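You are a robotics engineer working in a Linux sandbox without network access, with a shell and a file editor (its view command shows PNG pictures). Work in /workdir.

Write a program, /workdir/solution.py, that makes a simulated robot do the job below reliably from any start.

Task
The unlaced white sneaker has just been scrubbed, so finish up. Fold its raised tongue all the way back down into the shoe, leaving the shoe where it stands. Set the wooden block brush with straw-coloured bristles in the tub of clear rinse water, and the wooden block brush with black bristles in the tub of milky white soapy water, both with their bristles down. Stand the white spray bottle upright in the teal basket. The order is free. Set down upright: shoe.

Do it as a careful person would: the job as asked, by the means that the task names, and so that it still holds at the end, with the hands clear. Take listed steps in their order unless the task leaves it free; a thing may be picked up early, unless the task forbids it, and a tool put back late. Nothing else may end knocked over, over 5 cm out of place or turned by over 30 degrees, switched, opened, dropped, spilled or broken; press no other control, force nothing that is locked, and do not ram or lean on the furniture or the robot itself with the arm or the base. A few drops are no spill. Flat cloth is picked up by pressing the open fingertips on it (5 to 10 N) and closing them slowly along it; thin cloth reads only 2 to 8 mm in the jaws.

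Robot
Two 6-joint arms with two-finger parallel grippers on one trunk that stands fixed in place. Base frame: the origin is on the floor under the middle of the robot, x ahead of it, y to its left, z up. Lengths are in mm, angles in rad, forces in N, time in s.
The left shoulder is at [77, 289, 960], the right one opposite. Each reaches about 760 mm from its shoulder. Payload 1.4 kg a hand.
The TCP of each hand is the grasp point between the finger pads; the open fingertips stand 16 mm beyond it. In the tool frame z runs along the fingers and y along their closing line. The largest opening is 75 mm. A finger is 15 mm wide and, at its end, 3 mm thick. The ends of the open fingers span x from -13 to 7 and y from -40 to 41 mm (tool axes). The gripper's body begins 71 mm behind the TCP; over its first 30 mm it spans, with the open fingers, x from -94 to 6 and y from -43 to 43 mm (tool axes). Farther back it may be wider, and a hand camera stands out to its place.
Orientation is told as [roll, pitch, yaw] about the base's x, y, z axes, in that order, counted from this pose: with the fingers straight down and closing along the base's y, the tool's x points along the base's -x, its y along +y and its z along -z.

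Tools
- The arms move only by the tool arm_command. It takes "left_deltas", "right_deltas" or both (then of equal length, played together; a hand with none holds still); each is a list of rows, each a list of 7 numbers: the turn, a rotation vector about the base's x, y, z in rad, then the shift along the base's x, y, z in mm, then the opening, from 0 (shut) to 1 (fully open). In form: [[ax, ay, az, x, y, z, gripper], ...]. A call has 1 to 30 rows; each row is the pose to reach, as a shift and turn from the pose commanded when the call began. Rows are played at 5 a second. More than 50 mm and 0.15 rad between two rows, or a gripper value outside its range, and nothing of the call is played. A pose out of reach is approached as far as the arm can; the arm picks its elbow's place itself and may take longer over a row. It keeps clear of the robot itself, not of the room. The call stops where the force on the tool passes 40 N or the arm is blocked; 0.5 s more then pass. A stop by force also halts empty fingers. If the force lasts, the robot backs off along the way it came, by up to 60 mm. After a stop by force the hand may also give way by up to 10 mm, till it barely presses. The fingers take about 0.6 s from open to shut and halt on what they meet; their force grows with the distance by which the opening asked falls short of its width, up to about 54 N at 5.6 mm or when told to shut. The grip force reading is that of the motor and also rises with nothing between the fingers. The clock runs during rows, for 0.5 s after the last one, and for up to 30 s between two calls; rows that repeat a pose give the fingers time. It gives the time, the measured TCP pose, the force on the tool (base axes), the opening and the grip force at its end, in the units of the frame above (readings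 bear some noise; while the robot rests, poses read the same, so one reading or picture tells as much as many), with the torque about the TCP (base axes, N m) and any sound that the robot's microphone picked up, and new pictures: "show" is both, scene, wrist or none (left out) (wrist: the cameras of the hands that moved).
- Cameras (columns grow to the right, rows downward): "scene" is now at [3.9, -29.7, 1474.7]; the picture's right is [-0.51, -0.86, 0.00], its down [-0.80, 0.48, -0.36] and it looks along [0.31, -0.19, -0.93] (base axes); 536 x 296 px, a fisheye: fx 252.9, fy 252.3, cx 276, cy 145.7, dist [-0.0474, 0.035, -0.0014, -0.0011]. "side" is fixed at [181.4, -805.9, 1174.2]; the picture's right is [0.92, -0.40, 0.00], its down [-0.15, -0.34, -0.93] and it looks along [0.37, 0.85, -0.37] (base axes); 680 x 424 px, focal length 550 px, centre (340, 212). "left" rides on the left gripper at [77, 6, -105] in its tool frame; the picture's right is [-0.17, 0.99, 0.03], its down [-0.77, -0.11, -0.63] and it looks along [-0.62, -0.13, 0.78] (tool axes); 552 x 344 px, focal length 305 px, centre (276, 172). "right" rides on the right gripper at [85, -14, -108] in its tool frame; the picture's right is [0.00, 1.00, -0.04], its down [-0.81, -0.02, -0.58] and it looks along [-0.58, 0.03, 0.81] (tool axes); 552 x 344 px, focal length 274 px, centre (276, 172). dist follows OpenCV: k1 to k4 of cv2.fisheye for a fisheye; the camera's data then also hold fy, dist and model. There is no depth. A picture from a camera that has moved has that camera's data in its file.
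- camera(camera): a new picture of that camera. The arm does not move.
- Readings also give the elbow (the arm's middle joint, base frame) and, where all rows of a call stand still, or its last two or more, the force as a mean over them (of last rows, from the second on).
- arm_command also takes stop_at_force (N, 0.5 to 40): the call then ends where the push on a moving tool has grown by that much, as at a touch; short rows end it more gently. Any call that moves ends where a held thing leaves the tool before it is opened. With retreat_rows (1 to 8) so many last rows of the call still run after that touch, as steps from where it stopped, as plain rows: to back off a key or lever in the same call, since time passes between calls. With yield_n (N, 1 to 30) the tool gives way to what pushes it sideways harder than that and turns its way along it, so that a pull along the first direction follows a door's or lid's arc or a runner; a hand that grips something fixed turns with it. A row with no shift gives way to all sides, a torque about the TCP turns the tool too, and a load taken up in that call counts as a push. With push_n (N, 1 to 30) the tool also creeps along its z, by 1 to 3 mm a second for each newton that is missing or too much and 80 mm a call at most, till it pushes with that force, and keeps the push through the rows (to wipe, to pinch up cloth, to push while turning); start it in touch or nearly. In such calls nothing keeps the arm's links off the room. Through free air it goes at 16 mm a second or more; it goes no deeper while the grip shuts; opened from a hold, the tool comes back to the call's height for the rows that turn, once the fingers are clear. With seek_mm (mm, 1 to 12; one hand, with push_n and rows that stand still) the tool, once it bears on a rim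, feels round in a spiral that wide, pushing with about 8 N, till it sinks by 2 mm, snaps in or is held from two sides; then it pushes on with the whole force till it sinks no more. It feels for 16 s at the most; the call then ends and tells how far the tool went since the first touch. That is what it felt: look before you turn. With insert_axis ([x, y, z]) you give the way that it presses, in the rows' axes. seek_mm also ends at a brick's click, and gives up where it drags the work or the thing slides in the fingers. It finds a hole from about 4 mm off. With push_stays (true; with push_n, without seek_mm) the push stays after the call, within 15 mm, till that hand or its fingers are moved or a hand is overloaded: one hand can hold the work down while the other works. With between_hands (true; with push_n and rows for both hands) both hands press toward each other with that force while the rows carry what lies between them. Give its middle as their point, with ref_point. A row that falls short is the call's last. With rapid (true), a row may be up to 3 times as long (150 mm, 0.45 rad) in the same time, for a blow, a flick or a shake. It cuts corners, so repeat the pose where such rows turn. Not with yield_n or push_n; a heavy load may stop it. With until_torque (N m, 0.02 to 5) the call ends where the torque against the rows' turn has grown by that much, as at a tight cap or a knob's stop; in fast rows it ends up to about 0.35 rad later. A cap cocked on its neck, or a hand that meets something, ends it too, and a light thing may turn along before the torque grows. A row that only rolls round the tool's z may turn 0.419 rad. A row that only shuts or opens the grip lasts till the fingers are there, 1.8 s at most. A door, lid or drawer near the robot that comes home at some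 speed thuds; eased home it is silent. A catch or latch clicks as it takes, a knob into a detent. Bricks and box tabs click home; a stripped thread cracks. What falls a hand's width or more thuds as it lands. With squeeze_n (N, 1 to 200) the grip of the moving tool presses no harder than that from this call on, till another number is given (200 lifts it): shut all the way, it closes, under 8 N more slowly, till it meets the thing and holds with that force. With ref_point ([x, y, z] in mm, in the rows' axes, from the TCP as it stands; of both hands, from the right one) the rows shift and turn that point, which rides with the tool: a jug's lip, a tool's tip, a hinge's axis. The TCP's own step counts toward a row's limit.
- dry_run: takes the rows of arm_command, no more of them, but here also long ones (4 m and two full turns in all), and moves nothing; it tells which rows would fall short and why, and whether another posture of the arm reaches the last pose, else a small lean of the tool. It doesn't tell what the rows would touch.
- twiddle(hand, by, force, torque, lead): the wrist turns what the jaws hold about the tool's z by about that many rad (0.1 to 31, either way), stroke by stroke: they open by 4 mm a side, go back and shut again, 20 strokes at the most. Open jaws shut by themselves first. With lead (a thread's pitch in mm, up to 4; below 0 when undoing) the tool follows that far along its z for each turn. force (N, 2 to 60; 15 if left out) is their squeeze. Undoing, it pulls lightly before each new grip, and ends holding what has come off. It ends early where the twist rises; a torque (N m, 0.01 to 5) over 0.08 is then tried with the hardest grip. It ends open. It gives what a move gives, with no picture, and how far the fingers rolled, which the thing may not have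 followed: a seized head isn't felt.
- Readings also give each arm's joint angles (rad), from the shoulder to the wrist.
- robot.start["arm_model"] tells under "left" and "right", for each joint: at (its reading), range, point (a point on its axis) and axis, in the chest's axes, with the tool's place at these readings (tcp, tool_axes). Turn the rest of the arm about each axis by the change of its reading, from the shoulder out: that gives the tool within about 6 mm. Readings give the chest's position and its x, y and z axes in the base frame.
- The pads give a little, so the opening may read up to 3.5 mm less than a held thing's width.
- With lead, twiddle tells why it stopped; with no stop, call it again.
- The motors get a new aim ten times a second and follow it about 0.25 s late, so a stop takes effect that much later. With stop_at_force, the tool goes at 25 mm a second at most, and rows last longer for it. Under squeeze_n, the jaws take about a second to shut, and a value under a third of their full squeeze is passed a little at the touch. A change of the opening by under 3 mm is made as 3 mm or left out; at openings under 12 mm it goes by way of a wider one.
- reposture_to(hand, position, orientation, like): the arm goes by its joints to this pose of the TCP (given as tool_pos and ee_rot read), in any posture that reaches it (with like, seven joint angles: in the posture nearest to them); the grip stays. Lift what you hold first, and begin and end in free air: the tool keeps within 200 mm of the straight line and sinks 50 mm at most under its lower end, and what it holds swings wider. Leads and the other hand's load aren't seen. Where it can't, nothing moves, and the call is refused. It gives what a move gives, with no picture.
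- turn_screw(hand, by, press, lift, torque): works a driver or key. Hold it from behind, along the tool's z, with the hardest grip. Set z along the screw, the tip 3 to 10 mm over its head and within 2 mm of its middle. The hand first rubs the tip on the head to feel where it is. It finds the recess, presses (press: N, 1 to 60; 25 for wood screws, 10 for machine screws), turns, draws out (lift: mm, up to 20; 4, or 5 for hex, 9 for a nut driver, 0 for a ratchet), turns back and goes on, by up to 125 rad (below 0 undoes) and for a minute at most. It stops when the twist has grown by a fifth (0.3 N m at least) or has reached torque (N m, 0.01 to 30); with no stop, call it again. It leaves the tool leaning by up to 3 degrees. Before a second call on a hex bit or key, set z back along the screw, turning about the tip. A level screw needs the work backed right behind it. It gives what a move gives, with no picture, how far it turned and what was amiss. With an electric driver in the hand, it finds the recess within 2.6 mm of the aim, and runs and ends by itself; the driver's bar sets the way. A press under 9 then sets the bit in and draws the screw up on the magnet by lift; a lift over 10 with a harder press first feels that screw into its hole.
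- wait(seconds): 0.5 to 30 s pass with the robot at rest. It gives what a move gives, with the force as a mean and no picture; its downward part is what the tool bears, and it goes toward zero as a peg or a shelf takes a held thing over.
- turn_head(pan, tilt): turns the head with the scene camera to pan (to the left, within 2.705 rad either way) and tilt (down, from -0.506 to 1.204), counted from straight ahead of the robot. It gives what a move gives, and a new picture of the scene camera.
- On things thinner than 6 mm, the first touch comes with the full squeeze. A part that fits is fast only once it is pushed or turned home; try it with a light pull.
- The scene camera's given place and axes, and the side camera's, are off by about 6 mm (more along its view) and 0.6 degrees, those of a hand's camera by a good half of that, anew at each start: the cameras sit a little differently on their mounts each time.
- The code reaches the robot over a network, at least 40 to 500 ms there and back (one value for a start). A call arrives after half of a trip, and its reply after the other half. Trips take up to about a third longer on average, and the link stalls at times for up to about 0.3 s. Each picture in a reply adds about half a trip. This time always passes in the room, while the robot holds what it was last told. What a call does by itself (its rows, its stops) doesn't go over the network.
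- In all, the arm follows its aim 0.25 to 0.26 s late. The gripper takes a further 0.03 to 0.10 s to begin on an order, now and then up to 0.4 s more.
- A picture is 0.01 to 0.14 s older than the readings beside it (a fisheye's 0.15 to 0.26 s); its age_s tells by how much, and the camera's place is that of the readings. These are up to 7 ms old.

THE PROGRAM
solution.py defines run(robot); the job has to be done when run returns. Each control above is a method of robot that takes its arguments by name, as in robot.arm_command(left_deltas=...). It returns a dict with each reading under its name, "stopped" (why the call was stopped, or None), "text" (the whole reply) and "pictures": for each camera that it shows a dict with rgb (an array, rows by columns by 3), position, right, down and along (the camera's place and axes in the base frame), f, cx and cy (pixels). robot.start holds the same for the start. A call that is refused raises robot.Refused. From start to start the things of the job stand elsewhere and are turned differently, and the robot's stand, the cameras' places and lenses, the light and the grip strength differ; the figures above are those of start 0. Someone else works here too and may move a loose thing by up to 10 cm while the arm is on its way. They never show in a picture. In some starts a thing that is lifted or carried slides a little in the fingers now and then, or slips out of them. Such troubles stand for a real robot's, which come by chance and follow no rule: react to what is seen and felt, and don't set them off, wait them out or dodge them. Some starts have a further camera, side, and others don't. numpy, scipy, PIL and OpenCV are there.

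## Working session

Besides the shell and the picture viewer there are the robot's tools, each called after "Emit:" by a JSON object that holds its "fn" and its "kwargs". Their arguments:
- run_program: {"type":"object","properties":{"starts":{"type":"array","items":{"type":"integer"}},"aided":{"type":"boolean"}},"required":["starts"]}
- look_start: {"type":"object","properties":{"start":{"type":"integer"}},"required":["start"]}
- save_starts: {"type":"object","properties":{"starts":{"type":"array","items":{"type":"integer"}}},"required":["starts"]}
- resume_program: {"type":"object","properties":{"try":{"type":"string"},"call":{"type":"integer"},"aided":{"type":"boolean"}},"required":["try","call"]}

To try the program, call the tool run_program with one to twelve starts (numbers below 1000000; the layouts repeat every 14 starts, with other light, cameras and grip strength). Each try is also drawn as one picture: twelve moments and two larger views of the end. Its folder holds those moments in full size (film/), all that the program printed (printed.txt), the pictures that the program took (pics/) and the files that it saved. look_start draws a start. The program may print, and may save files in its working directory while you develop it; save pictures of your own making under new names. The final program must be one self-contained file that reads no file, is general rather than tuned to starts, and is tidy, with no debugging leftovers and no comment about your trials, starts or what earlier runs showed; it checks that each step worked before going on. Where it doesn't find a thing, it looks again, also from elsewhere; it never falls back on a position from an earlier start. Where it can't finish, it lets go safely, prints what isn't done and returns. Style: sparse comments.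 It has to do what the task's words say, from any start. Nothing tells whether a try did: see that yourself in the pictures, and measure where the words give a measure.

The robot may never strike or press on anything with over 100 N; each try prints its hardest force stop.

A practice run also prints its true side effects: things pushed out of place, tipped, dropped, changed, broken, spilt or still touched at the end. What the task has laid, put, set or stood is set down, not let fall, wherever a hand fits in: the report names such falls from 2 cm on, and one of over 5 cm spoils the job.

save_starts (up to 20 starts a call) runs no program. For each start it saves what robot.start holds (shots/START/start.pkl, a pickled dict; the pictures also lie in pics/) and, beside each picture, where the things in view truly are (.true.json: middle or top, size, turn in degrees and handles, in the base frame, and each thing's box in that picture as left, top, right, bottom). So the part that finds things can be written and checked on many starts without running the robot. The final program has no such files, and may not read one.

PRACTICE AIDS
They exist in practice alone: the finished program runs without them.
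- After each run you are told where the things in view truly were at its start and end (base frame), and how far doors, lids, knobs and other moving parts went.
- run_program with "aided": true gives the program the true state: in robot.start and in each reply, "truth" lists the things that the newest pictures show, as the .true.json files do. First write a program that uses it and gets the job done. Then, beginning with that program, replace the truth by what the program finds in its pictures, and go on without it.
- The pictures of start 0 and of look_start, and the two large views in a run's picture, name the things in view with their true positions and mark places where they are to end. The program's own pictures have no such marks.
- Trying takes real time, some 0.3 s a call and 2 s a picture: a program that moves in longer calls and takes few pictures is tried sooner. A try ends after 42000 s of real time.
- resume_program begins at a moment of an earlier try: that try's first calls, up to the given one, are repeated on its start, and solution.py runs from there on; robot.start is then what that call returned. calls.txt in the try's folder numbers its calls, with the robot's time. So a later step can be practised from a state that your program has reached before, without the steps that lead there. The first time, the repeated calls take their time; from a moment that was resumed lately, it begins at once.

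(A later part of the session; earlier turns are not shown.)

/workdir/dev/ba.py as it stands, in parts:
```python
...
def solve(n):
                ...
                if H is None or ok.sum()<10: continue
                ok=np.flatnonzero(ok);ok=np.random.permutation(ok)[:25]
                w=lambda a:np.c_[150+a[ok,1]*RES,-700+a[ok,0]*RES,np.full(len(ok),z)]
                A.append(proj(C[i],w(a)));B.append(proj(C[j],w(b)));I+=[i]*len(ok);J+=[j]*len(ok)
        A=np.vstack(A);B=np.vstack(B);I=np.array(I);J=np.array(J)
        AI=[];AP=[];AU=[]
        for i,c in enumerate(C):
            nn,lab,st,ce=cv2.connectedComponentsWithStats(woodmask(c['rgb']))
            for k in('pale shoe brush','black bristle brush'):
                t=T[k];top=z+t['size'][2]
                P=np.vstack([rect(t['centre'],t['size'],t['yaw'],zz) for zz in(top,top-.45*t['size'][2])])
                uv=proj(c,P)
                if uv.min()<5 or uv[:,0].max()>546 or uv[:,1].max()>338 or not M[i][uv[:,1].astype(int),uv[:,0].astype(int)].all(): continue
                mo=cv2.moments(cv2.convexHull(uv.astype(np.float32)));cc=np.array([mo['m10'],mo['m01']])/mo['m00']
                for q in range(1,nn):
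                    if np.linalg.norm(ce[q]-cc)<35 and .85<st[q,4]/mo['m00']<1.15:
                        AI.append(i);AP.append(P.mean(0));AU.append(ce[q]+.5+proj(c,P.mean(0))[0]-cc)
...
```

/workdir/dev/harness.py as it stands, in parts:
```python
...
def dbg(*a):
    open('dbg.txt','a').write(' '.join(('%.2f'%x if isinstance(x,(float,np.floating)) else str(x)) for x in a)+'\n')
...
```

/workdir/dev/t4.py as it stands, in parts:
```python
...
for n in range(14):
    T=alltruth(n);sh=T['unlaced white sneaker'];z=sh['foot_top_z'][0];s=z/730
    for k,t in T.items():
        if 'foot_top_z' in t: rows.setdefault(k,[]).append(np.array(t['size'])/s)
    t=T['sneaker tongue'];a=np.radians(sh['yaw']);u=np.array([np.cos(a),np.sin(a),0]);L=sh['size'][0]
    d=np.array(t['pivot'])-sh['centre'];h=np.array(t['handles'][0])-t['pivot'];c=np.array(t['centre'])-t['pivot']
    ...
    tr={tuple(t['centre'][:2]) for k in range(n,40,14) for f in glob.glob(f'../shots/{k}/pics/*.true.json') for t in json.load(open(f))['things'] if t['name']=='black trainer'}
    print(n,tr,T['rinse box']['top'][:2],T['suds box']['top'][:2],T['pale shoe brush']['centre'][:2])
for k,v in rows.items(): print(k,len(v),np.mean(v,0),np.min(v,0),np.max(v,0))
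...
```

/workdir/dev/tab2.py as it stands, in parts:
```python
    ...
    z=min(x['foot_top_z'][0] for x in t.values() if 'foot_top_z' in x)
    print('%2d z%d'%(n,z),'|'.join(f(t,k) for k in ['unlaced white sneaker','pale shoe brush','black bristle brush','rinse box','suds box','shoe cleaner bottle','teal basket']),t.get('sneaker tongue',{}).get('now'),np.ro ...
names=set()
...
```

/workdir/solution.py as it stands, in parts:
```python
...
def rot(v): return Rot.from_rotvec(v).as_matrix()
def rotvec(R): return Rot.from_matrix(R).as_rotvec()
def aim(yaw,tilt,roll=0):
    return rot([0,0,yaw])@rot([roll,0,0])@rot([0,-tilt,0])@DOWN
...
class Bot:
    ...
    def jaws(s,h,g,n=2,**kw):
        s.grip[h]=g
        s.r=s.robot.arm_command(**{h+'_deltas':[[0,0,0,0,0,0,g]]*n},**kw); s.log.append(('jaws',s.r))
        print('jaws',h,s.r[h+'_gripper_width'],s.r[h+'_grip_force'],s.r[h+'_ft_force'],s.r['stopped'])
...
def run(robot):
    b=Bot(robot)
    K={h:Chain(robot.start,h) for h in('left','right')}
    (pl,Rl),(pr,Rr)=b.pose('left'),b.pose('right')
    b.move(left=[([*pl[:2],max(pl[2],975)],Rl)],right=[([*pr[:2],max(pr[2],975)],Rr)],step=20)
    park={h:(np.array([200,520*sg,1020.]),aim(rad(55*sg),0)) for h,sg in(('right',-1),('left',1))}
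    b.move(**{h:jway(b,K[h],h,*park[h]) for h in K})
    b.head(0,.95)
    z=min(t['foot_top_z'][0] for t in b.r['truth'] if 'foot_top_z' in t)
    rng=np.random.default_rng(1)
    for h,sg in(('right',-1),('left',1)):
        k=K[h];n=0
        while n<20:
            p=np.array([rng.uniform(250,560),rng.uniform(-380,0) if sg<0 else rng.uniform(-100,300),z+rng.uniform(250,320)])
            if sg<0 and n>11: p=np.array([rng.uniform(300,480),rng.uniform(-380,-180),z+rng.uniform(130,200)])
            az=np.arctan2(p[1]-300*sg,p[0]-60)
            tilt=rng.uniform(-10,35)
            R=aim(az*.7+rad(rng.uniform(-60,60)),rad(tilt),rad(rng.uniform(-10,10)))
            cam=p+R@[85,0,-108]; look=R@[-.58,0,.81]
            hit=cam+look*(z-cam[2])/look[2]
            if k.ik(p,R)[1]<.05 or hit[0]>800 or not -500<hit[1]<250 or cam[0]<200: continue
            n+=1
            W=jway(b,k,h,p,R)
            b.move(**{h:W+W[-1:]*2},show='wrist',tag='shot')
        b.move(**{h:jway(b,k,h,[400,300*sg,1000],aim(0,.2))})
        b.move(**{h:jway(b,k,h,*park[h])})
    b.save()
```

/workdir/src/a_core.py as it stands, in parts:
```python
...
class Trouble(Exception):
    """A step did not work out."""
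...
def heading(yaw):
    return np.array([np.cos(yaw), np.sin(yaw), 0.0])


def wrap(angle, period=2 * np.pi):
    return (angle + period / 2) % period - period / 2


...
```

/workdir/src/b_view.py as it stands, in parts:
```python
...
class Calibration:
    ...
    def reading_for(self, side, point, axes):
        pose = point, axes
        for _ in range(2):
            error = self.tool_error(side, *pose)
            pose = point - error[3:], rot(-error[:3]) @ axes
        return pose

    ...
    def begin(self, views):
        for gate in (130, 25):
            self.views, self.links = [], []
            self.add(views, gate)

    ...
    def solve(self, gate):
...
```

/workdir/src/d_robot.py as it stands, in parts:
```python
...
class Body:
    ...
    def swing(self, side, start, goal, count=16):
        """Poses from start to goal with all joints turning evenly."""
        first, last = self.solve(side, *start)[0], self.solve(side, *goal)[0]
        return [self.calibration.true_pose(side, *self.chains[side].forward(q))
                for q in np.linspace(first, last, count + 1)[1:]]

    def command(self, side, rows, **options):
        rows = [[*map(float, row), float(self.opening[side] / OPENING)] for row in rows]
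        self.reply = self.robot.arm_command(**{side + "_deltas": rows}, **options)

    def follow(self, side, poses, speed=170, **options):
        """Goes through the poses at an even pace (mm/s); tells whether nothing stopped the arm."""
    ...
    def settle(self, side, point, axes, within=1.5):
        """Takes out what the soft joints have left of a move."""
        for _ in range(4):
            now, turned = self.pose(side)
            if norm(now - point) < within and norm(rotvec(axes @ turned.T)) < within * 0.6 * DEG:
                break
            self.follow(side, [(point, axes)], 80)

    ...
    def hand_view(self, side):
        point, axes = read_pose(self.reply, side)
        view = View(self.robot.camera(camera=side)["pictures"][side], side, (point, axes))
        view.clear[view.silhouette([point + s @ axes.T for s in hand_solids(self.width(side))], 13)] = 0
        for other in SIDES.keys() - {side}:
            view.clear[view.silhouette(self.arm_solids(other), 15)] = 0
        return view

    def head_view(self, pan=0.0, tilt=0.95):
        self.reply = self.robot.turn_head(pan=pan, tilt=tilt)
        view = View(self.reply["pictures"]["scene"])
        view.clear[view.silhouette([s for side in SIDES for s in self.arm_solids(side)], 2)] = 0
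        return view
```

View /workdir/dev/m.png

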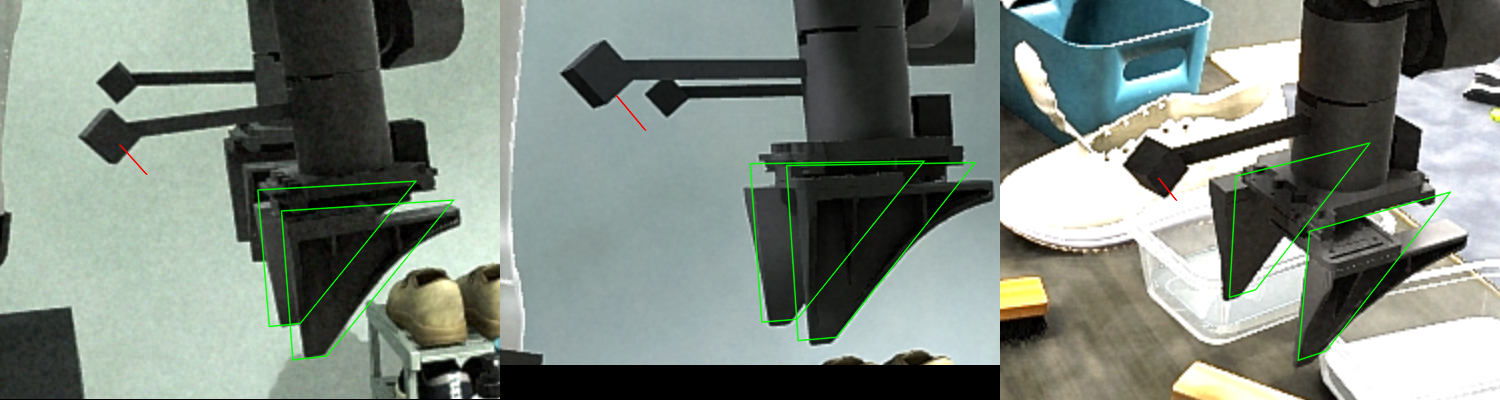

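```bash
cd /workdir; cat > src/c0_things.py <<'E'
# ---------------------------------------------------------------- things

@dataclass
class Thing:
    """Something on the table: the middle of its foot, its length's direction, its three sizes."""
    kind: str
    foot: np.ndarray
    yaw: float
    size: np.ndarray
    tongue: tuple = ()
    score: float = 0.0

    def place(self, points):
        return self.foot + np.asarray(points) @ rot([0, 0, self.yaw]).T

    def local(self, points):
        return (points - self.foot) @ rot([0, 0, self.yaw])

    @property
    def top(self):
        return self.foot + self.size[2] * UP

    def distance(self, points):
        local = self.local(points)
        length, width, height = self.size
        radius = width * {"bottle": 0.5, "shoe": 0.48, "basket": 0.18, "tub": 0.18}.get(self.kind, 0.1)
        corner = abs(local[..., :2]) - self.size[:2] / 2 + radius
        aside = norm(np.maximum(corner, 0), axis=-1) + np.minimum(corner.max(-1), 0) - radius
        if self.kind in WALLS:
            rim, floor = np.array(WALLS[self.kind]) * width
            aside = np.maximum(aside, -aside - np.interp(local[..., 2], [0, height], [floor, rim]))
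        if self.kind == "shoe":
            height = height * np.interp(local[..., 0] / length, [-0.5, -0.2, 0.05], [0.42, 0.68, 1.0])
        above = local[..., 2] - height
        gap = np.hypot(np.maximum(aside, 0), np.maximum(above, 0)) + np.minimum(np.maximum(aside, above), 0)
        for angle, share in product(self.tongue, (0.4, 0.65, 0.9)):
            gap = np.minimum(gap, norm(points - self.tongue_point(angle, share), axis=-1) - 0.075 * length)
        return gap

    def tongue_point(self, angle, share=1.0):
        """A point along the shoe's tongue when that is raised by angle; a shoe's yaw points to the heel."""
        slope = angle + TONGUE_SLOPE
        reach = TONGUE_LENGTH * share * np.array([np.cos(slope), 0, np.sin(slope)])
        return self.place(self.size[0] * (TONGUE_ROOT + reach))


# Inner wall of a container, inward from its outline, at the rim and at the floor (shares of its width).
WALLS = {"tub": (0.075, 0.16), "basket": (0.03, 0.11)}
# The tongue, in shares of the shoe's length.
TONGUE_ROOT, TONGUE_LENGTH = np.array([-0.194, 0, 0.26]), 0.4
TONGUE_SLOPE, TONGUE_OPEN = 28 * DEG, 115 * DEG


def hand_balls(width):
    """The hand with its camera as balls (x, y, z, radius) in the tool frame."""
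    balls = [(x, y, -76, 13) for x, y in product((-5, -44, -84), (-46, -16, 16, 46))]
    balls += [(-44, 0, -125, 36), (-44, 0, -166, 38), (-80, 0, -170, 34)]
    balls += [(x, 0, -116, 8) for x in (10, 35, 60)] + [(90, y, -115, 15) for y in (-9, 9)]
    for z, far, half in ((13, -10, 2.5), (3, -17, 3), (-8, -26, 4.5), (-20, -37, 6), (-33, -53, 8.5),
                         (-46, -72, 11), (-60, -88, 11)):
        for x, sign in product(np.linspace(7 - half, far, 3), (-1, 1)):
            balls.append((x, sign * (width / 2 + half), z, half))
    return np.array(balls, float)


def thing_balls(thing):
    """A brush or bottle as small balls along its edges, in the room."""
    if thing.kind == "bottle":
        ring = [heading(a) / 2 for a in np.arange(8) * np.pi / 4]
        shares = [p + z * UP for p in ring for z in (0, 0.35, 0.7)]
    else:
        shares = list(product((-0.5, 0, 0.5), (-0.5, 0.5), (0, 1)))
    points = thing.place(np.array(shares) * (thing.size - 6) + 3 * UP)
    return np.c_[points, np.full(len(points), 3.0)]


E
cat > src/e_job.py <<'E'
# ---------------------------------------------------------------- the job

@dataclass
class Grip:
    """A way to hold a thing: the tool's pose in the thing's own frame."""
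    side: str
    point: np.ndarray
    axes: np.ndarray
    opening: float = OPENING

    def pose(self, thing, lean=0.0):
        axes = rot([0, 0, thing.yaw]) @ self.axes
        return thing.place(self.point), axes @ rot([0, -lean, 0])


def shifted(pose, shift):
    return pose[0] + shift, pose[1]


def line(start, goal, step=15):
    turn = rotvec(goal[1] @ start[1].T)
    count = int(max(norm(goal[0] - start[0]), 150 * norm(turn)) / step) + 1
    return [(start[0] + (goal[0] - start[0]) * t, rot(turn * t) @ start[1])
            for t in np.arange(1, count + 1) / count]


class Mover(Body):
    """Moves the hands among the known things."""

    def __init__(self, robot):
        super().__init__(robot)
        self.things = {}
        self.load = {side: np.zeros((0, 4)) for side in SIDES}

    @property
    def table(self):
        return self.calibration.table

    def gaps(self, poses, balls, skip=(), table=True):
        """For each pose, the least distance of the balls (tool frame) from the things."""
        centres = np.array([point + balls[:, :3] @ axes.T for point, axes in poses])
        gap = centres[..., 2] - self.table if table else np.full(centres.shape[:2], 999.0)
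        for name, thing in self.things.items():
            if name not in skip:
                gap = np.minimum(gap, thing.distance(centres))
        return (gap - balls[:, 3]).min(1)

    def balls(self, side):
        return np.vstack([hand_balls(self.width(side)), self.load[side]])

    def reach(self, side, poses):
        return min(self.solve(side, *pose)[1] for pose in poses)

    def bearing(self, side, point):
        x, y, _ = point - self.chains[side].base
        return np.arctan2(y, x)

    def within_reach(self, side, pose):
        """The pose, leaning outward and drawn in as far as the arm needs."""
        bearing = self.bearing(side, pose[0])
        for step in range(14):
            eased = (pose[0] - 3 * step * heading(bearing),
                     rot(heading(bearing - np.pi / 2) * 2.5 * step * DEG) @ pose[1])
            if self.reach(side, [eased]) > 7:
                break
        return eased

    def station(self, side, radius, inward, tilt=0.0, twist=0.0):
        """A pose high over the table; angles in degrees, toward the robot's middle."""
        base, sign = self.chains[side].base, -SIDES[side] * DEG
        return (base + radius * heading(sign * inward) + 65 * UP,
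                aim(sign * inward, tilt * DEG) @ rot([0, 0, -sign * twist]))

    def route(self, side, goal):
        """The lowest way to the goal that keeps well clear of all things."""
        start, balls = self.pose(side), self.balls(side)
        best = -np.inf, None
        for level in min(start[0][2], goal[0][2]) + np.arange(0, 300, 25):
            over = [self.within_reach(side, shifted(p, (level - p[0][2]) * UP)) if level > p[0][2] else p
                    for p in (start, goal)]
            path = [start] + line(start, over[0]) + self.swing(side, *over, 24) + line(over[1], goal)
            gaps = self.gaps(path, balls)
            points = np.array([point for point, _ in path])
            needed = np.minimum.reduce([gaps[0] + 0.2 * np.maximum(norm(points - points[0], axis=1) - 50, 0),
                                        gaps[-1] + 0.2 * np.maximum(norm(points - points[-1], axis=1) - 30, 0),
                                        np.full(len(path), 28)])
            spare = (gaps - needed).min()
            if spare > best[0] + 1:
                best = spare, path[1:], gaps.min() - min(gaps[0], gaps[-1], 6)
            if spare > -3:
                break
        dbg('  route', side, best[0], best[2], level - self.table)
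        if best[2] < -4:
            raise Trouble("no free way for the hand")
        return best[1]

    def travel(self, side, goal, speed=170):
        for _ in range(3):
            if not self.follow(side, self.route(side, goal), speed):
                raise Trouble("the arm was stopped: %s" % self.reply["stopped"])
            point, axes = self.pose(side)
            if norm(point - goal[0]) < 20 and norm(rotvec(axes @ goal[1].T)) < 5 * DEG:
                return
        raise Trouble("the hand does not get to its place")

    def park(self, side):
        self.travel(side, self.station(side, 260, -55, 3))


class Job(Mover):

    def survey(self):
        for side in SIDES:
            point, axes = self.pose(side)
            rise = max(self.station(side, 0, 0)[0][2] - point[2], 0)
            self.follow(side, [self.within_reach(side, (point + z * UP, axes))
                               for z in np.linspace(0, rise, 8)[1:]], 90)
            self.opening[side] = OPENING
            self.park(side)
        self.head_view()
        views = []
        for side in SIDES:
            for station in ((220, -10, 3, 15), (270, 33, 4, -30), (420, 25, 14, -32), (410, -5, 14, 28),
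                            (370, 5, 12, 80)):
                self.travel(side, self.station(side, *station))
                views.append(self.hand_view(side))
            self.park(side)
        self.calibration.begin(views)
        self.find_all([self.head_view()] + views)

    def look(self, side):
        view = self.hand_view(side)
        self.calibration.add([view])
        return view

    def look_at(self, side, target, distance, bearing=None, slant=15 * DEG):
        """Takes a picture of a place, as nearly as may be from that bearing and slant."""
        outward = self.bearing(side, target)
        bearing = outward if bearing is None else bearing
        wish = aim(bearing, slant)[:, 2]
        ranked = []
        for yaw, tilt, roll in product(range(-100, 101, 20), range(-10, 41, 10), (-30, -15, 0, 15, 30)):
            axes = aim(outward + yaw * DEG, tilt * DEG, roll * DEG)
            sight = axes @ [-0.3, 0, 0.954]
            for extra in (0, 40, 90):
                cost = norm(sight - wish) + abs(wrap(outward + yaw * DEG - bearing)) * 0.1 + extra / 300
                ranked.append((cost, (target - (distance + extra) * sight - axes @ [84, 0, -107], axes)))
        balls = self.balls(side)
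        for _, pose in sorted(ranked, key=lambda entry: entry[0]):
            if self.reach(side, [pose]) > 8 and self.gaps([pose], balls)[0] > 30:
                self.travel(side, pose)
                return self.look(side)
        raise Trouble("no place to look from")

    def grips(self, name):
        thing = self.things[name]
        length, width, height = thing.size
        for side, tilt in product(SIDES, np.arange(15, 51, 5) * DEG):
            if thing.kind == "bottle":
                for turn in np.arange(-75, 76, 15) * DEG:
                    yaw = self.bearing(side, thing.foot) + turn - thing.yaw
                    yield (Grip(side, 0.62 * height * UP, aim(yaw, tilt)),
                           2 * abs(turn) + 8 * abs(tilt - 35 * DEG))
            else:
                for yaw, back, spare in product((0, np.pi), (0, 0.1, 0.2), (34, 22)):
                    point = 0.8 * height * UP - back * length * heading(yaw)
                    yield (Grip(side, point, aim(yaw, tilt), min(width + spare, OPENING)),
                           15 * back + 8 * abs(tilt - 25 * DEG) + (34 - spare) / 6)

    def spots(self, grip, name, target):
        """Ways to set the held thing down in a container, best first: merit, thing there, tool pose."""
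        thing, box = self.things[name], self.things[target]
        own = np.arctan2(-grip.axes[1, 0], -grip.axes[0, 0])
        outward = self.bearing(grip.side, box.foot)
        if thing.kind == "bottle":
            ways = product(product((-0.2, -0.1, 0, 0.1, 0.2), (-0.12, 0, 0.12)),
                           outward + np.arange(-30, 31, 15) * DEG, (0,))
            hand, enough = hand_balls(thing.size[1] + 16), 20
        else:
            along = outward + wrap(box.yaw - outward, np.pi)
            ways = product(product((-0.07, -0.035, 0, 0.035, 0.07), (0,)),
                           along + np.arange(-14, 15, 7) * DEG, (0, 5 * DEG, 10 * DEG))
            hand, enough = hand_balls(thing.size[1] + 8), 12
        found = []
        for shares, yaw, lean in ways:
            there = replace(thing, foot=box.place(np.r_[box.size[:2] * shares, 4]), yaw=yaw - own)
            pose = grip.pose(there, lean)
            reach = self.reach(grip.side, [pose, shifted(pose, 0.6 * box.size[2] * UP)])
            if reach > 4:
                found.append((min(reach, 14) / 3 - 30 * lean - 5 * norm(shares), there, pose))
        if not found:
            return []
        sweep = [shifted(pose, z * UP) for _, _, pose in found for z in (0, 25)]
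        gaps = self.gaps(sweep, hand, [name], table=False).reshape(-1, 2).min(1)
        low = self.gaps([pose for _, _, pose in found], hand[hand[:, 2] < -50], self.things) - 5
        walls = [box.distance(thing_balls(there)[:, :3]).min() - 3 for _, there, _ in found]
        spots = [(merit + min(gap, under, enough) + min(wall, enough), there, pose)
                 for (merit, there, pose), gap, under, wall in zip(found, gaps, low, walls)
                 if min(gap, under, wall) > -2]
        return sorted(spots, key=lambda spot: -spot[0])

    def approach(self, grip, thing):
        """From above and behind the grasp pose down to it."""
        pose = grip.pose(thing)
        back = UP - pose[1][:, 2]
        hover = shifted(pose, back / norm(back) * (95 if thing.kind == "bottle" else 65))
        return [hover] + line(hover, pose, 25)

    def choose_grip(self, name, target):
        thing, placings, best = self.things[name], {}, (-np.inf, None)
        for grip, cost in self.grips(name):
            way = self.approach(grip, thing)
            reach = self.reach(grip.side, [way[0], way[-1]])
            gap = self.gaps(way, hand_balls(grip.opening), [name], table=False).min() if reach > 4 else -1
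            if gap > 2:
                key = grip.side, round(grip.axes[2, 2], 3), round(abs(grip.point[0]))
                if key not in placings:
                    placings[key] = self.spots(grip, name, target)[:1]
                for merit, _, _ in placings[key]:
                    merit += min(gap, 18) + min(reach, 14) / 3 - cost
                    if merit > best[0]:
                        best = merit, grip
                        info = key, gap, reach, placings[key][0][0]  #dbg
        if best[1]: dbg('grip', name, best[0], *info)
        return best

    def put(self, name, target):
        thing = self.things[name]
        side = "left" if thing.kind == "bottle" else "right"
        box = self.things[target]
        self.look_at(side, box.top, 270, slant=30 * DEG)
        self.look_at(side, (thing.top + thing.foot) / 2, 240)
        _, grip = self.choose_grip(name, target)
        side = grip.side
        way = self.approach(grip, thing)
        self.opening[side] = grip.opening
        self.travel(side, way[0])
        self.look(side)
        self.follow(side, way[1:-1], 80)
        self.follow(side, way[-1:], 50)
        self.settle(side, *way[-1])
        self.hand_view(side); self.robot.camera(camera='side')
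        self.jaws(side, 0, squeeze_n=25)
        _, there, pose = self.spots(grip, name, target)[0]
        balls = thing_balls(self.things.pop(name))
        point, axes = self.pose(side)
        self.load[side] = np.c_[(balls[:, :3] - point) @ axes, balls[:, 3]]
        self.follow(side, [shifted(way[-1], 30 * UP)], 70)
        self.hand_view(side)
        over = self.within_reach(side, shifted(pose, (box.size[2] + 18) * UP))
        self.travel(side, over, 130)
        self.settle(side, *over, 2.5)
        self.hand_view(side); self.head_view()
        self.follow(side, [shifted(pose, 0.6 * box.size[2] * UP), shifted(pose, 12 * UP)], 70)
        self.settle(side, *shifted(pose, 12 * UP), 2.5)
        dbg('lower to', self.calibration.reading_for(side, *pose)[0])
        for _ in range(8):
            self.command(side, [[0, 0, 0, 0, 0, -3]] * 3)
        self.hand_view(side); self.robot.camera(camera='side')
        self.jaws(side, self.width(side) + (20 if thing.kind == 'bottle' else 12))
        self.load[side] = np.zeros((0, 4))
        self.things[name] = there
        self.follow(side, [shifted(pose, 0.6 * box.size[2] * UP), over], 70)
        self.opening[side] = OPENING
        self.look_at(side, box.top, 250, slant=25 * DEG)
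        self.park(side)
        self.head_view()

    def fold_way(self, yaw, tilt):
        """The tool's poses as its shut fingertips lead the tongue down along its arc."""
        shoe, axes = self.things["shoe"], aim(yaw, tilt)
        inset = 0.25 * TONGUE_LENGTH * shoe.size[0]
        tips = [shoe.tongue_point(angle) - inset * UP if angle + TONGUE_SLOPE > np.pi / 2
                else shoe.tongue_point(angle, 0.75) for angle in np.linspace(TONGUE_OPEN, 0, 13)]
        front = tips[0] - 25 * heading(shoe.yaw)
        return [(tip - axes @ [-10, 0, 15], axes) for tip in [front + 50 * UP - 15 * heading(shoe.yaw), front] + tips]

    def fold(self):
        shoe = self.things["shoe"]
        best = -np.inf, None, None
        for side, turn, tilt in product(SIDES, np.arange(-45, 46, 15) * DEG, np.arange(40, 66, 5) * DEG):
            way = self.fold_way(shoe.yaw + turn, tilt)
            reach, gap = self.reach(side, way), self.gaps(way, hand_balls(10), ["shoe"]).min()
            merit = min(reach, 15) + min(gap, 25) - 15 * abs(turn) - 15 * abs(tilt - 45 * DEG)
            if reach > 4 and gap > 5 and merit > best[0]:
                best = merit, side, way
                info = side, turn / DEG, tilt / DEG, reach, gap  #dbg
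        dbg('fold', *info)
        _, side, way = best
        self.look_at(side, shoe.tongue_point(0, 0), 300)
        self.opening[side] = 12
        self.travel(side, way[0])
        for a, b in ((1, 2), (2, 6), (6, 10), (10, 13), (13, 14), (14, 15)):
            self.follow(side, way[a:b], 50)
            self.robot.camera(camera='side'); self.tell()
        for _ in range(3):
            self.command(side, [[0, 0, 0, 0, 0, -4]] * 3)
            self.robot.camera(camera=side); self.tell()
        self.things["shoe"] = replace(shoe, tongue=(0,))
        self.follow(side, [self.within_reach(side, shifted(way[-1], 50 * UP))], 70)
        self.opening[side] = OPENING
        self.look_at(side, shoe.tongue_point(0, 0.5), 280, shoe.yaw - SIDES[side] * np.pi / 2, 45 * DEG)
        self.tell()
        self.park(side)
        self.head_view()

    def tell(self):
        T = self.robot.truth
        dbg('tongue', T['sneaker tongue']['now'], T['sneaker tongue']['pivot'])

    def find_all(self, views):
        T = self.robot.truth
        dbg('table', self.table, T['pale shoe brush']['foot_top_z'][0], len(self.calibration.links), self.calibration.state[1:])
        for name, kind, key in (('shoe', 'shoe', 'unlaced white sneaker'), ('pale brush', 'brush', 'pale shoe brush'), ('black brush', 'brush', 'black bristle brush'),
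                                ('rinse tub', 'tub', 'rinse water box'), ('soapy tub', 'tub', 'soapy water box'), ('bottle', 'bottle', 'shoe cleaner bottle'), ('basket', 'basket', 'teal basket')):
            t = T[key]; size = np.array(t['size']); yaw = t['yaw'] * DEG
            if kind == 'tub': size = size[[1, 0, 2]]; yaw += np.pi / 2
            if kind == 'shoe': yaw = wrap(yaw + np.pi)
            if kind == 'bottle': size[2] *= 1.204
            self.things[name] = Thing(kind, np.r_[t['centre'][:2], self.table], yaw, size, (90 * DEG, 103 * DEG, 115 * DEG) if kind == 'shoe' else ())


def run(robot):
    job = Job(robot)
    job.survey()
    job.put("bottle", "basket")
    job.fold()
    todo = [("pale brush", "rinse tub"), ("black brush", "soapy tub")]
    todo.sort(key=lambda pair: -job.choose_grip(*pair)[0])
    for pair in todo:
        job.put(*pair)
E
cat > dev/build.sh <<'E'
cd /workdir; cat $(ls src/*.py) dev/harness.py > solution.py; python3 -m py_compile solution.py
E
sh dev/build.sh
```

```text
(no output)
```

Emit:
{"fn": "run_program", "kwargs": {"starts": [1], "aided": true}}

```text
start 1: the program ran to its end; ended at 305 s after 168 calls; force stops 0; side effects: none; picture: runs/005_start1/film.png
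truly, at the start (base frame, mm): sneaker tongue middle [510.0, 26.0, 797.0], turned to 112.6 degrees (shut 0.0, open 115.0); pale shoe brush middle [463.0, -235.0, 702.0], turned 155.0 degrees; rinse box top [666.0, -242.0, 690.0], turned -90.0 degrees; black bristle brush middle [448.0, -78.0, 702.0], turned -168.0 degrees; suds box top [651.0, -104.0, 690.0], turned -88.0 degrees; shoe cleaner bottle middle [429.0, 95.0, 751.0], turned 10.0 degrees; shoe cleaner spray button middle [429.0, 95.0, 836.0], slid to -0.0 (shut 0.0, open 5.0); shoe cleaner spray top middle [429.0, 95.0, 814.0], turned 10.0 degrees; unlaced white sneaker middle [602.0, 52.0, 736.0], turned -165.0 degrees
truly, at the end (base frame, mm): sneaker tongue middle [613.0, 54.0, 778.0], turned to -0.0 degrees (shut 0.0, open 115.0); pale shoe brush middle [670.0, -236.0, 706.0], turned -179.0 degrees; rinse box top [666.0, -242.0, 690.0], turned -90.0 degrees; black bristle brush middle [648.0, -103.0, 708.0], turned -178.0 degrees; suds box top [651.0, -104.0, 690.0], turned -88.0 degrees; shoe cleaner bottle middle [654.0, 248.0, 755.0], turned 4.0 degrees; basket top [651.0, 247.0, 690.0], turned 180.0 degrees
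truly, parts that move: sneaker tongue turns from 0 (shut) to 115 (open) degrees: 112.6 at the start, -0 to 112.6 on the way, -0 at the end; shoe cleaner spray button slides from 0 (shut) to 5 (open) mm: -0 at the start, -0 to -0 on the way, -0 at the end
```

```bash
cd /workdir; grep -v 'camera\|turn_head' runs/005_start1/dbg.txt | sed -n '28,135p' | sed 's/  */ /g' | cut -c1-150; tail -1 runs/005_start1/dbg.txt
```

```text
 #25 r 12 d [-44. 66.4 5.7] at [ 427.1 -271.9 1025.7] F [4.9 0.4 3.1] w 75.00 0.10
 route right 244.19 266.19 295.00
 #27 r 24 d [-217.9 -241.2 -0.7] at [ 210.7 -512.7 1025.3] F [ 1.2 -0.5 -0.4] w 75.00 0.10
table 687.48 686.00 36 [ 0.4 -0.1 -0.5 -1. -0.2 0.2 -0.3 -0.3 -0.7 0.1 -0.5 -0.1 0.4 0.1 0.1 0.3 -1.1 -0.2 -0.9 0.3 -0.8 1.9 0.2 0.2 0.3 0.7 -0.2 0.3 
 route left 68.91 90.91 244.41
 #29 l 22 d [ 373.5 -300.7 -95.3] at [580.9 211.5 934.5] F [-5.9 1.8 -1.6] w 75.00 0.00
 route left -1.16 20.84 200.42
 #31 l 10 d [-141.8 -121.8 -45.7] at [442.3 90.9 889.8] F [-1.7 0.8 0.4] w 75.00 0.10
grip bottle 67.33 ('left', np.float64(-0.819), 0) 41.27 140.37 44.67
 route left 0.00 21.49 213.54
 #33 l 10 d [-38.5 18.2 -13.8] at [404.1 106.7 877.9] F [ 1.7 -0.2 2.8] w 75.00 0.00
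 #35 l 8 d [ 18.6 -7.8 -69.5] at [420.8 98.8 807. ] F [-1. 1.1 1.4] w 75.00 0.10
 #36 l 6 d [ 8.3 -3.4 -21.2] at [425.5 96.9 782.6] F [-2.9 0.3 -0.3] w 75.00 0.00
 #37 l 2 d [ 3.6 -1.5 3.2] at [429.5 94.6 785.5] F [-2.4 0.3 0.5] w 75.00 0.10
 #40 l 3 d [0. 0. 0.] at [430.9 94.5 786.2] F [-1.8 0.8 0.2] w 45.80 21.80
 #41 l 6 d [-1.9 0.9 29.6] at [421.5 99.3 801.8] F [ 0.5 0.2 -4.3] w 45.80 21.80
 route left -2.15 10.41 214.65
 #43 l 18 d [226. 148.2 121.2] at [650.5 243.9 931.4] F [-7.5 -0.6 -2.9] w 45.80 21.80
 #44 l 2 d [-3. 3.6 -8.4] at [647. 246.4 912.6] F [ 9.1 -0.4 -0.2] w 45.80 22.20
 #45 l 2 d [ 0.5 1.1 10.4] at [647. 246.8 917.4] F [ 4.4 -0.3 -1.8] w 45.80 22.00
 #46 l 2 d [0.5 0.7 5.6] at [648.1 247.3 925.9] F [-3. 0.5 -3.6] w 45.80 22.50
 #47 l 2 d [-0.6 0.2 -2.9] at [648. 247.2 925.9] F [-1.2 -0.7 -2. ] w 45.80 22.10
 #50 l 12 d [ 3.1 0. -122.9] at [652.8 248.5 817.9] F [-0.7 -0.2 0.6] w 45.80 22.10
 #51 l 2 d [ -1.7 -1.3 -14.9] at [647.6 248.5 795.1] F [-7.8 -0.2 -1.3] w 45.80 21.90
 #52 l 2 d [ 3.5 -1.3 7.9] at [652.8 248.3 802.9] F [ 2.7 0.2 -2.1] w 45.80 22.70
lower to [651.2 247.2 791. ]
 #53 l 3 d [ 0. 0. -3.] at [652.7 247.6 800.1] F [ 3. 0.5 -1.4] w 45.80 22.30
 #54 l 3 d [ 0. 0. -3.] at [653.2 247.8 799.6] F [ 2.3 -0.7 -1.3] w 45.80 22.10
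 #55 l 3 d [ 0. 0. -3.] at [652.4 247.9 797.2] F [ 1.5 -0.8 -1.3] w 45.80 21.50
 #56 l 3 d [ 0. 0. -3.] at [653.9 247.6 797.4] F [ 0.5 0.2 -0.1] w 45.80 22.60
 #57 l 3 d [ 0. 0. -3.] at [654.3 247.3 796.3] F [ 0. 0.3 -0.5] w 45.80 21.90
 #58 l 3 d [ 0. 0. -3.] at [654.3 247.5 794.2] F [-0.3 0.3 0.9] w 45.80 22.10
 #59 l 3 d [ 0. 0. -3.] at [655.2 247.8 792. ] F [-0.8 0.1 1.3] w 45.80 22.30
 #60 l 3 d [ 0. 0. -3.] at [656.6 247.4 791.9] F [ 0.9 -0.6 1.1] w 45.80 22.20
 #63 l 3 d [0. 0. 0.] at [659.2 247.1 792.7] F [0.2 0.4 2. ] w 65.80 0.10
 #64 l 13 d [-11.7 0.4 130.3] at [645.4 246.5 908.4] F [-9.8 0.4 -3.4] w 65.80 0.10
 route left 10.83 32.83 220.03
 #65 l 13 d [-55.4 -36.4 5.6] at [590.8 211.6 915.1] F [ 3.8 -0.8 -0.6] w 74.80 0.10
 route left 43.96 65.96 227.14
 #67 l 24 d [-382.8 299.8 111.2] at [ 210.1 512.8 1033.5] F [2.1 1.8 1.6] w 74.80 0.00
fold left 0.00 45.00 43.46 84.37
 route left 31.00 53.00 239.31
 #69 l 27 d [ 292.5 -483.4 -106.2] at [501. 27.8 930.8] F [-5.9 4.2 -1.1] w 74.80 0.00
 route left 11.99 33.99 157.22
 #71 l 21 d [-81. -23.5 -86.3] at [419.7 5.1 836.5] F [ 3.6 -3.8 -1.4] w 11.80 0.00
 #72 l 8 d [ 15. 2.8 -42. ] at [435.8 3.3 805.7] F [-0.6 -0.9 1.6] w 11.80 0.20
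tongue 112.60 [555.0, 39.0, 752.0]
 #74 l 11 d [61. 21.4 20.6] at [495.3 27.7 824.2] F [-4.2 3.2 0.2] w 11.80 0.00
tongue 97.70 [555.0, 39.0, 752.0]
 #76 l 10 d [59.8 12.6 9. ] at [554.9 39.4 834.3] F [-5.1 3.2 0.2] w 11.80 0.10
tongue 53.20 [555.0, 39.0, 752.0]
 #78 l 7 d [ 32.4 9.5 -19. ] at [586. 50.4 814.6] F [-6.8 2.7 0.6] w 11.80 0.00
tongue 20.90 [555.0, 39.0, 752.0]
 #80 l 5 d [ 9.7 0.7 -8.7] at [597.4 49.4 806. ] F [-5.8 2.7 0.4] w 11.80 0.00
tongue 8.00 [555.0, 39.0, 752.0]
 #82 l 5 d [ 5. 3.4 -10.7] at [601.2 52.1 798.5] F [-5.8 3. 1.7] w 11.80 0.20 heard: thud
tongue -0.00 [555.0, 39.0, 752.0]
 #84 l 3 d [ 0. 0. -4.] at [601.2 52.2 798.3] F [-5.1 1.7 3.5] w 11.80 0.60
tongue -0.00 [555.0, 39.0, 752.0]
 #86 l 3 d [ 0. 0. -4.] at [601.2 52.1 798.1] F [-2.8 0.5 4.2] w 11.90 1.10
tongue -0.00 [555.0, 39.0, 752.0]
 #88 l 3 d [ 0. 0. -4.] at [602.3 51.5 798. ] F [-2.8 0.6 4.5] w 11.90 0.60
tongue -0.00 [556.0, 39.0, 752.0]
 #90 l 7 d [-0.2 1.5 47.3] at [598.4 55.8 813.7] F [ 0. -0.1 -2.1] w 11.80 0.10
 route left 0.00 0.00 125.67
 #91 l 21 d [-59.4 66.5 96.6] at [543.6 121.2 916.7] F [ 2.2 -2.1 -1.2] w 75.00 0.00
tongue -0.00 [556.0, 39.0, 752.0]
 route left 63.69 85.69 228.86
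 #93 l 27 d [-335.3 390.8 110. ] at [ 209.3 511.7 1030. ] F [0. 0.5 0.1] w 75.00 0.00
grip pale brush 42.50 ('right', np.float64(-0.819), 0) 83.90 135.38 21.23
grip black brush 46.69 ('right', np.float64(-0.819), 0) 44.40 149.26 25.42
 route right 69.31 91.31 188.49
 #95 r 21 d [ 394.1 350.9 -150.7] at [ 605.1 -164.1 881.5] F [-6.2 -1.3 -0.3] w 75.00 0.00
 route right 54.47 76.47 140.18
 #97 r 15 d [-146.3 93.8 -54.6] at [460. -65.7 826.9] F [-0.7 -0.5 0.6] w 75.00 0.10
grip black brush 46.42 ('right', np.float64(-0.819), 0) 44.40 150.30 25.15
 route right 16.79 38.79 92.20
 #99 r 9 d [-29.3 -12.6 -47.6] at [426.7 -79.8 769.9] F [ 3.2 2.2 -1.9] w 68.00 0.10
 #101 r 6 d [ 19.7 6.9 -29.8] at [443.7 -72.2 747. ] F [-3.5 -1.1 2.4] w 68.00 0.10
 #102 r 6 d [ 9.3 0.8 -27.6] at [453.4 -71.8 719.7] F [-3.6 -2. 2. ] w 68.00 0.10
 #105 r 3 d [0. 0. 0.] at [454. -71.1 718.9] F [-2.8 -1.4 2.4] w 33.50 21.30
 #106 r 6 d [-1.4 -0.5 30.7] at [449.7 -73.9 738.2] F [ 0.4 -0.1 -2.8] w 33.50 21.30
 route right 0.00 16.02 123.34
 #108 r 15 d [198.8 -24. 60.8] at [652.4 -93.3 811.2] F [-7. -2.5 0.1] w 33.50 20.70
 #109 r 2 d [ -3.9 -4.6 -12.2] at [649.6 -97.2 798.3] F [ 1.3 1.2 -0.6] w 33.50 21.10
 #112 r 8 d [ -0.1 -0.3 -60.2] at [648.5 -99.1 741.4] F [-6. -0.9 1.6] w 33.50 20.90
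 #113 r 2 d [ 0.9 1.6 -3.5] at [649.1 -98.4 736.7] F [-5.9 -1.7 2.6] w 33.50 20.70
lower to [649.5 -97.5 725.9]
 #114 r 3 d [ 0. 0. -3.] at [650.1 -97.8 732.7] F [-7.9 -2.6 2.2] w 33.50 21.30
 #115 r 3 d [ 0. 0. -3.] at [651.3 -97.1 732.7] F [1.2 0.4 1.7] w 33.50 20.90
 #116 r 3 d [ 0. 0. -3.] at [650.4 -97.6 729.6] F [-5.6 -1.6 1.8] w 33.70 21.00
 #117 r 3 d [ 0. 0. -3.] at [652.7 -96.4 730.4] F [1.3 0.4 1.6] w 33.70 21.80
 #118 r 3 d [ 0. 0. -3.] at [651.6 -97.2 724.8] F [-2.7 -0.7 1.3] w 33.70 21.60
 #119 r 3 d [ 0. 0. -3.] at [651.3 -96.6 722.7] F [-4.9 -1.9 2.1] w 33.70 22.30
 #120 r 3 d [ 0. 0. -3.] at [652.1 -96.3 722.5] F [-6.5 -2.7 3.9] w 33.70 22.10
 #121 r 3 d [ 0. 0. -3.] at [654.2 -95.7 722.4] F [-4.3 -1.2 3.1] w 33.70 21.70
 #124 r 3 d [0. 0. 0.] at [655.7 -94.9 722.5] F [-1.6 -0.5 1.9] w 45.60 0.10
 #125 r 9 d [-7.2 -3. 76.5] at [ 640.4 -102.2 772.9] F [ 5.4 1.2 -2. ] w 45.60 0.10
 route right 0.00 11.56 80.76
 #126 r 17 d [-55.4 27.6 88.9] at [588. -75.2 864.5] F [ 5.5 3.9 -0.5] w 74.70 0.10
 route right 49.95 71.95 171.62
 #128 r 26 d [-376.3 -439.6 164.6] at [ 213.9 -516.7 1037.1] F [ 2.6 -2.5 2. ] w 74.70 0.00
 route right 71.33 93.33 190.37
 #130 r 22 d [ 388.5 316.6 -154.2] at [ 601.4 -198.9 888.5] F [3.9 1.2 1. ] w 74.70 0.10
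 route right 63.16 85.16 142.48
 #132 r 12 d [-121.1 -29.7 -57.9] at [ 479.4 -226.2 822.9] F [5. 1.2 0. ] w 74.70 0.10
grip pale brush 42.50 ('right', np.float64(-0.819), 0) 84.85 138.89 21.23
 route right 18.73 40.73 91.44
cpu 23.49
```

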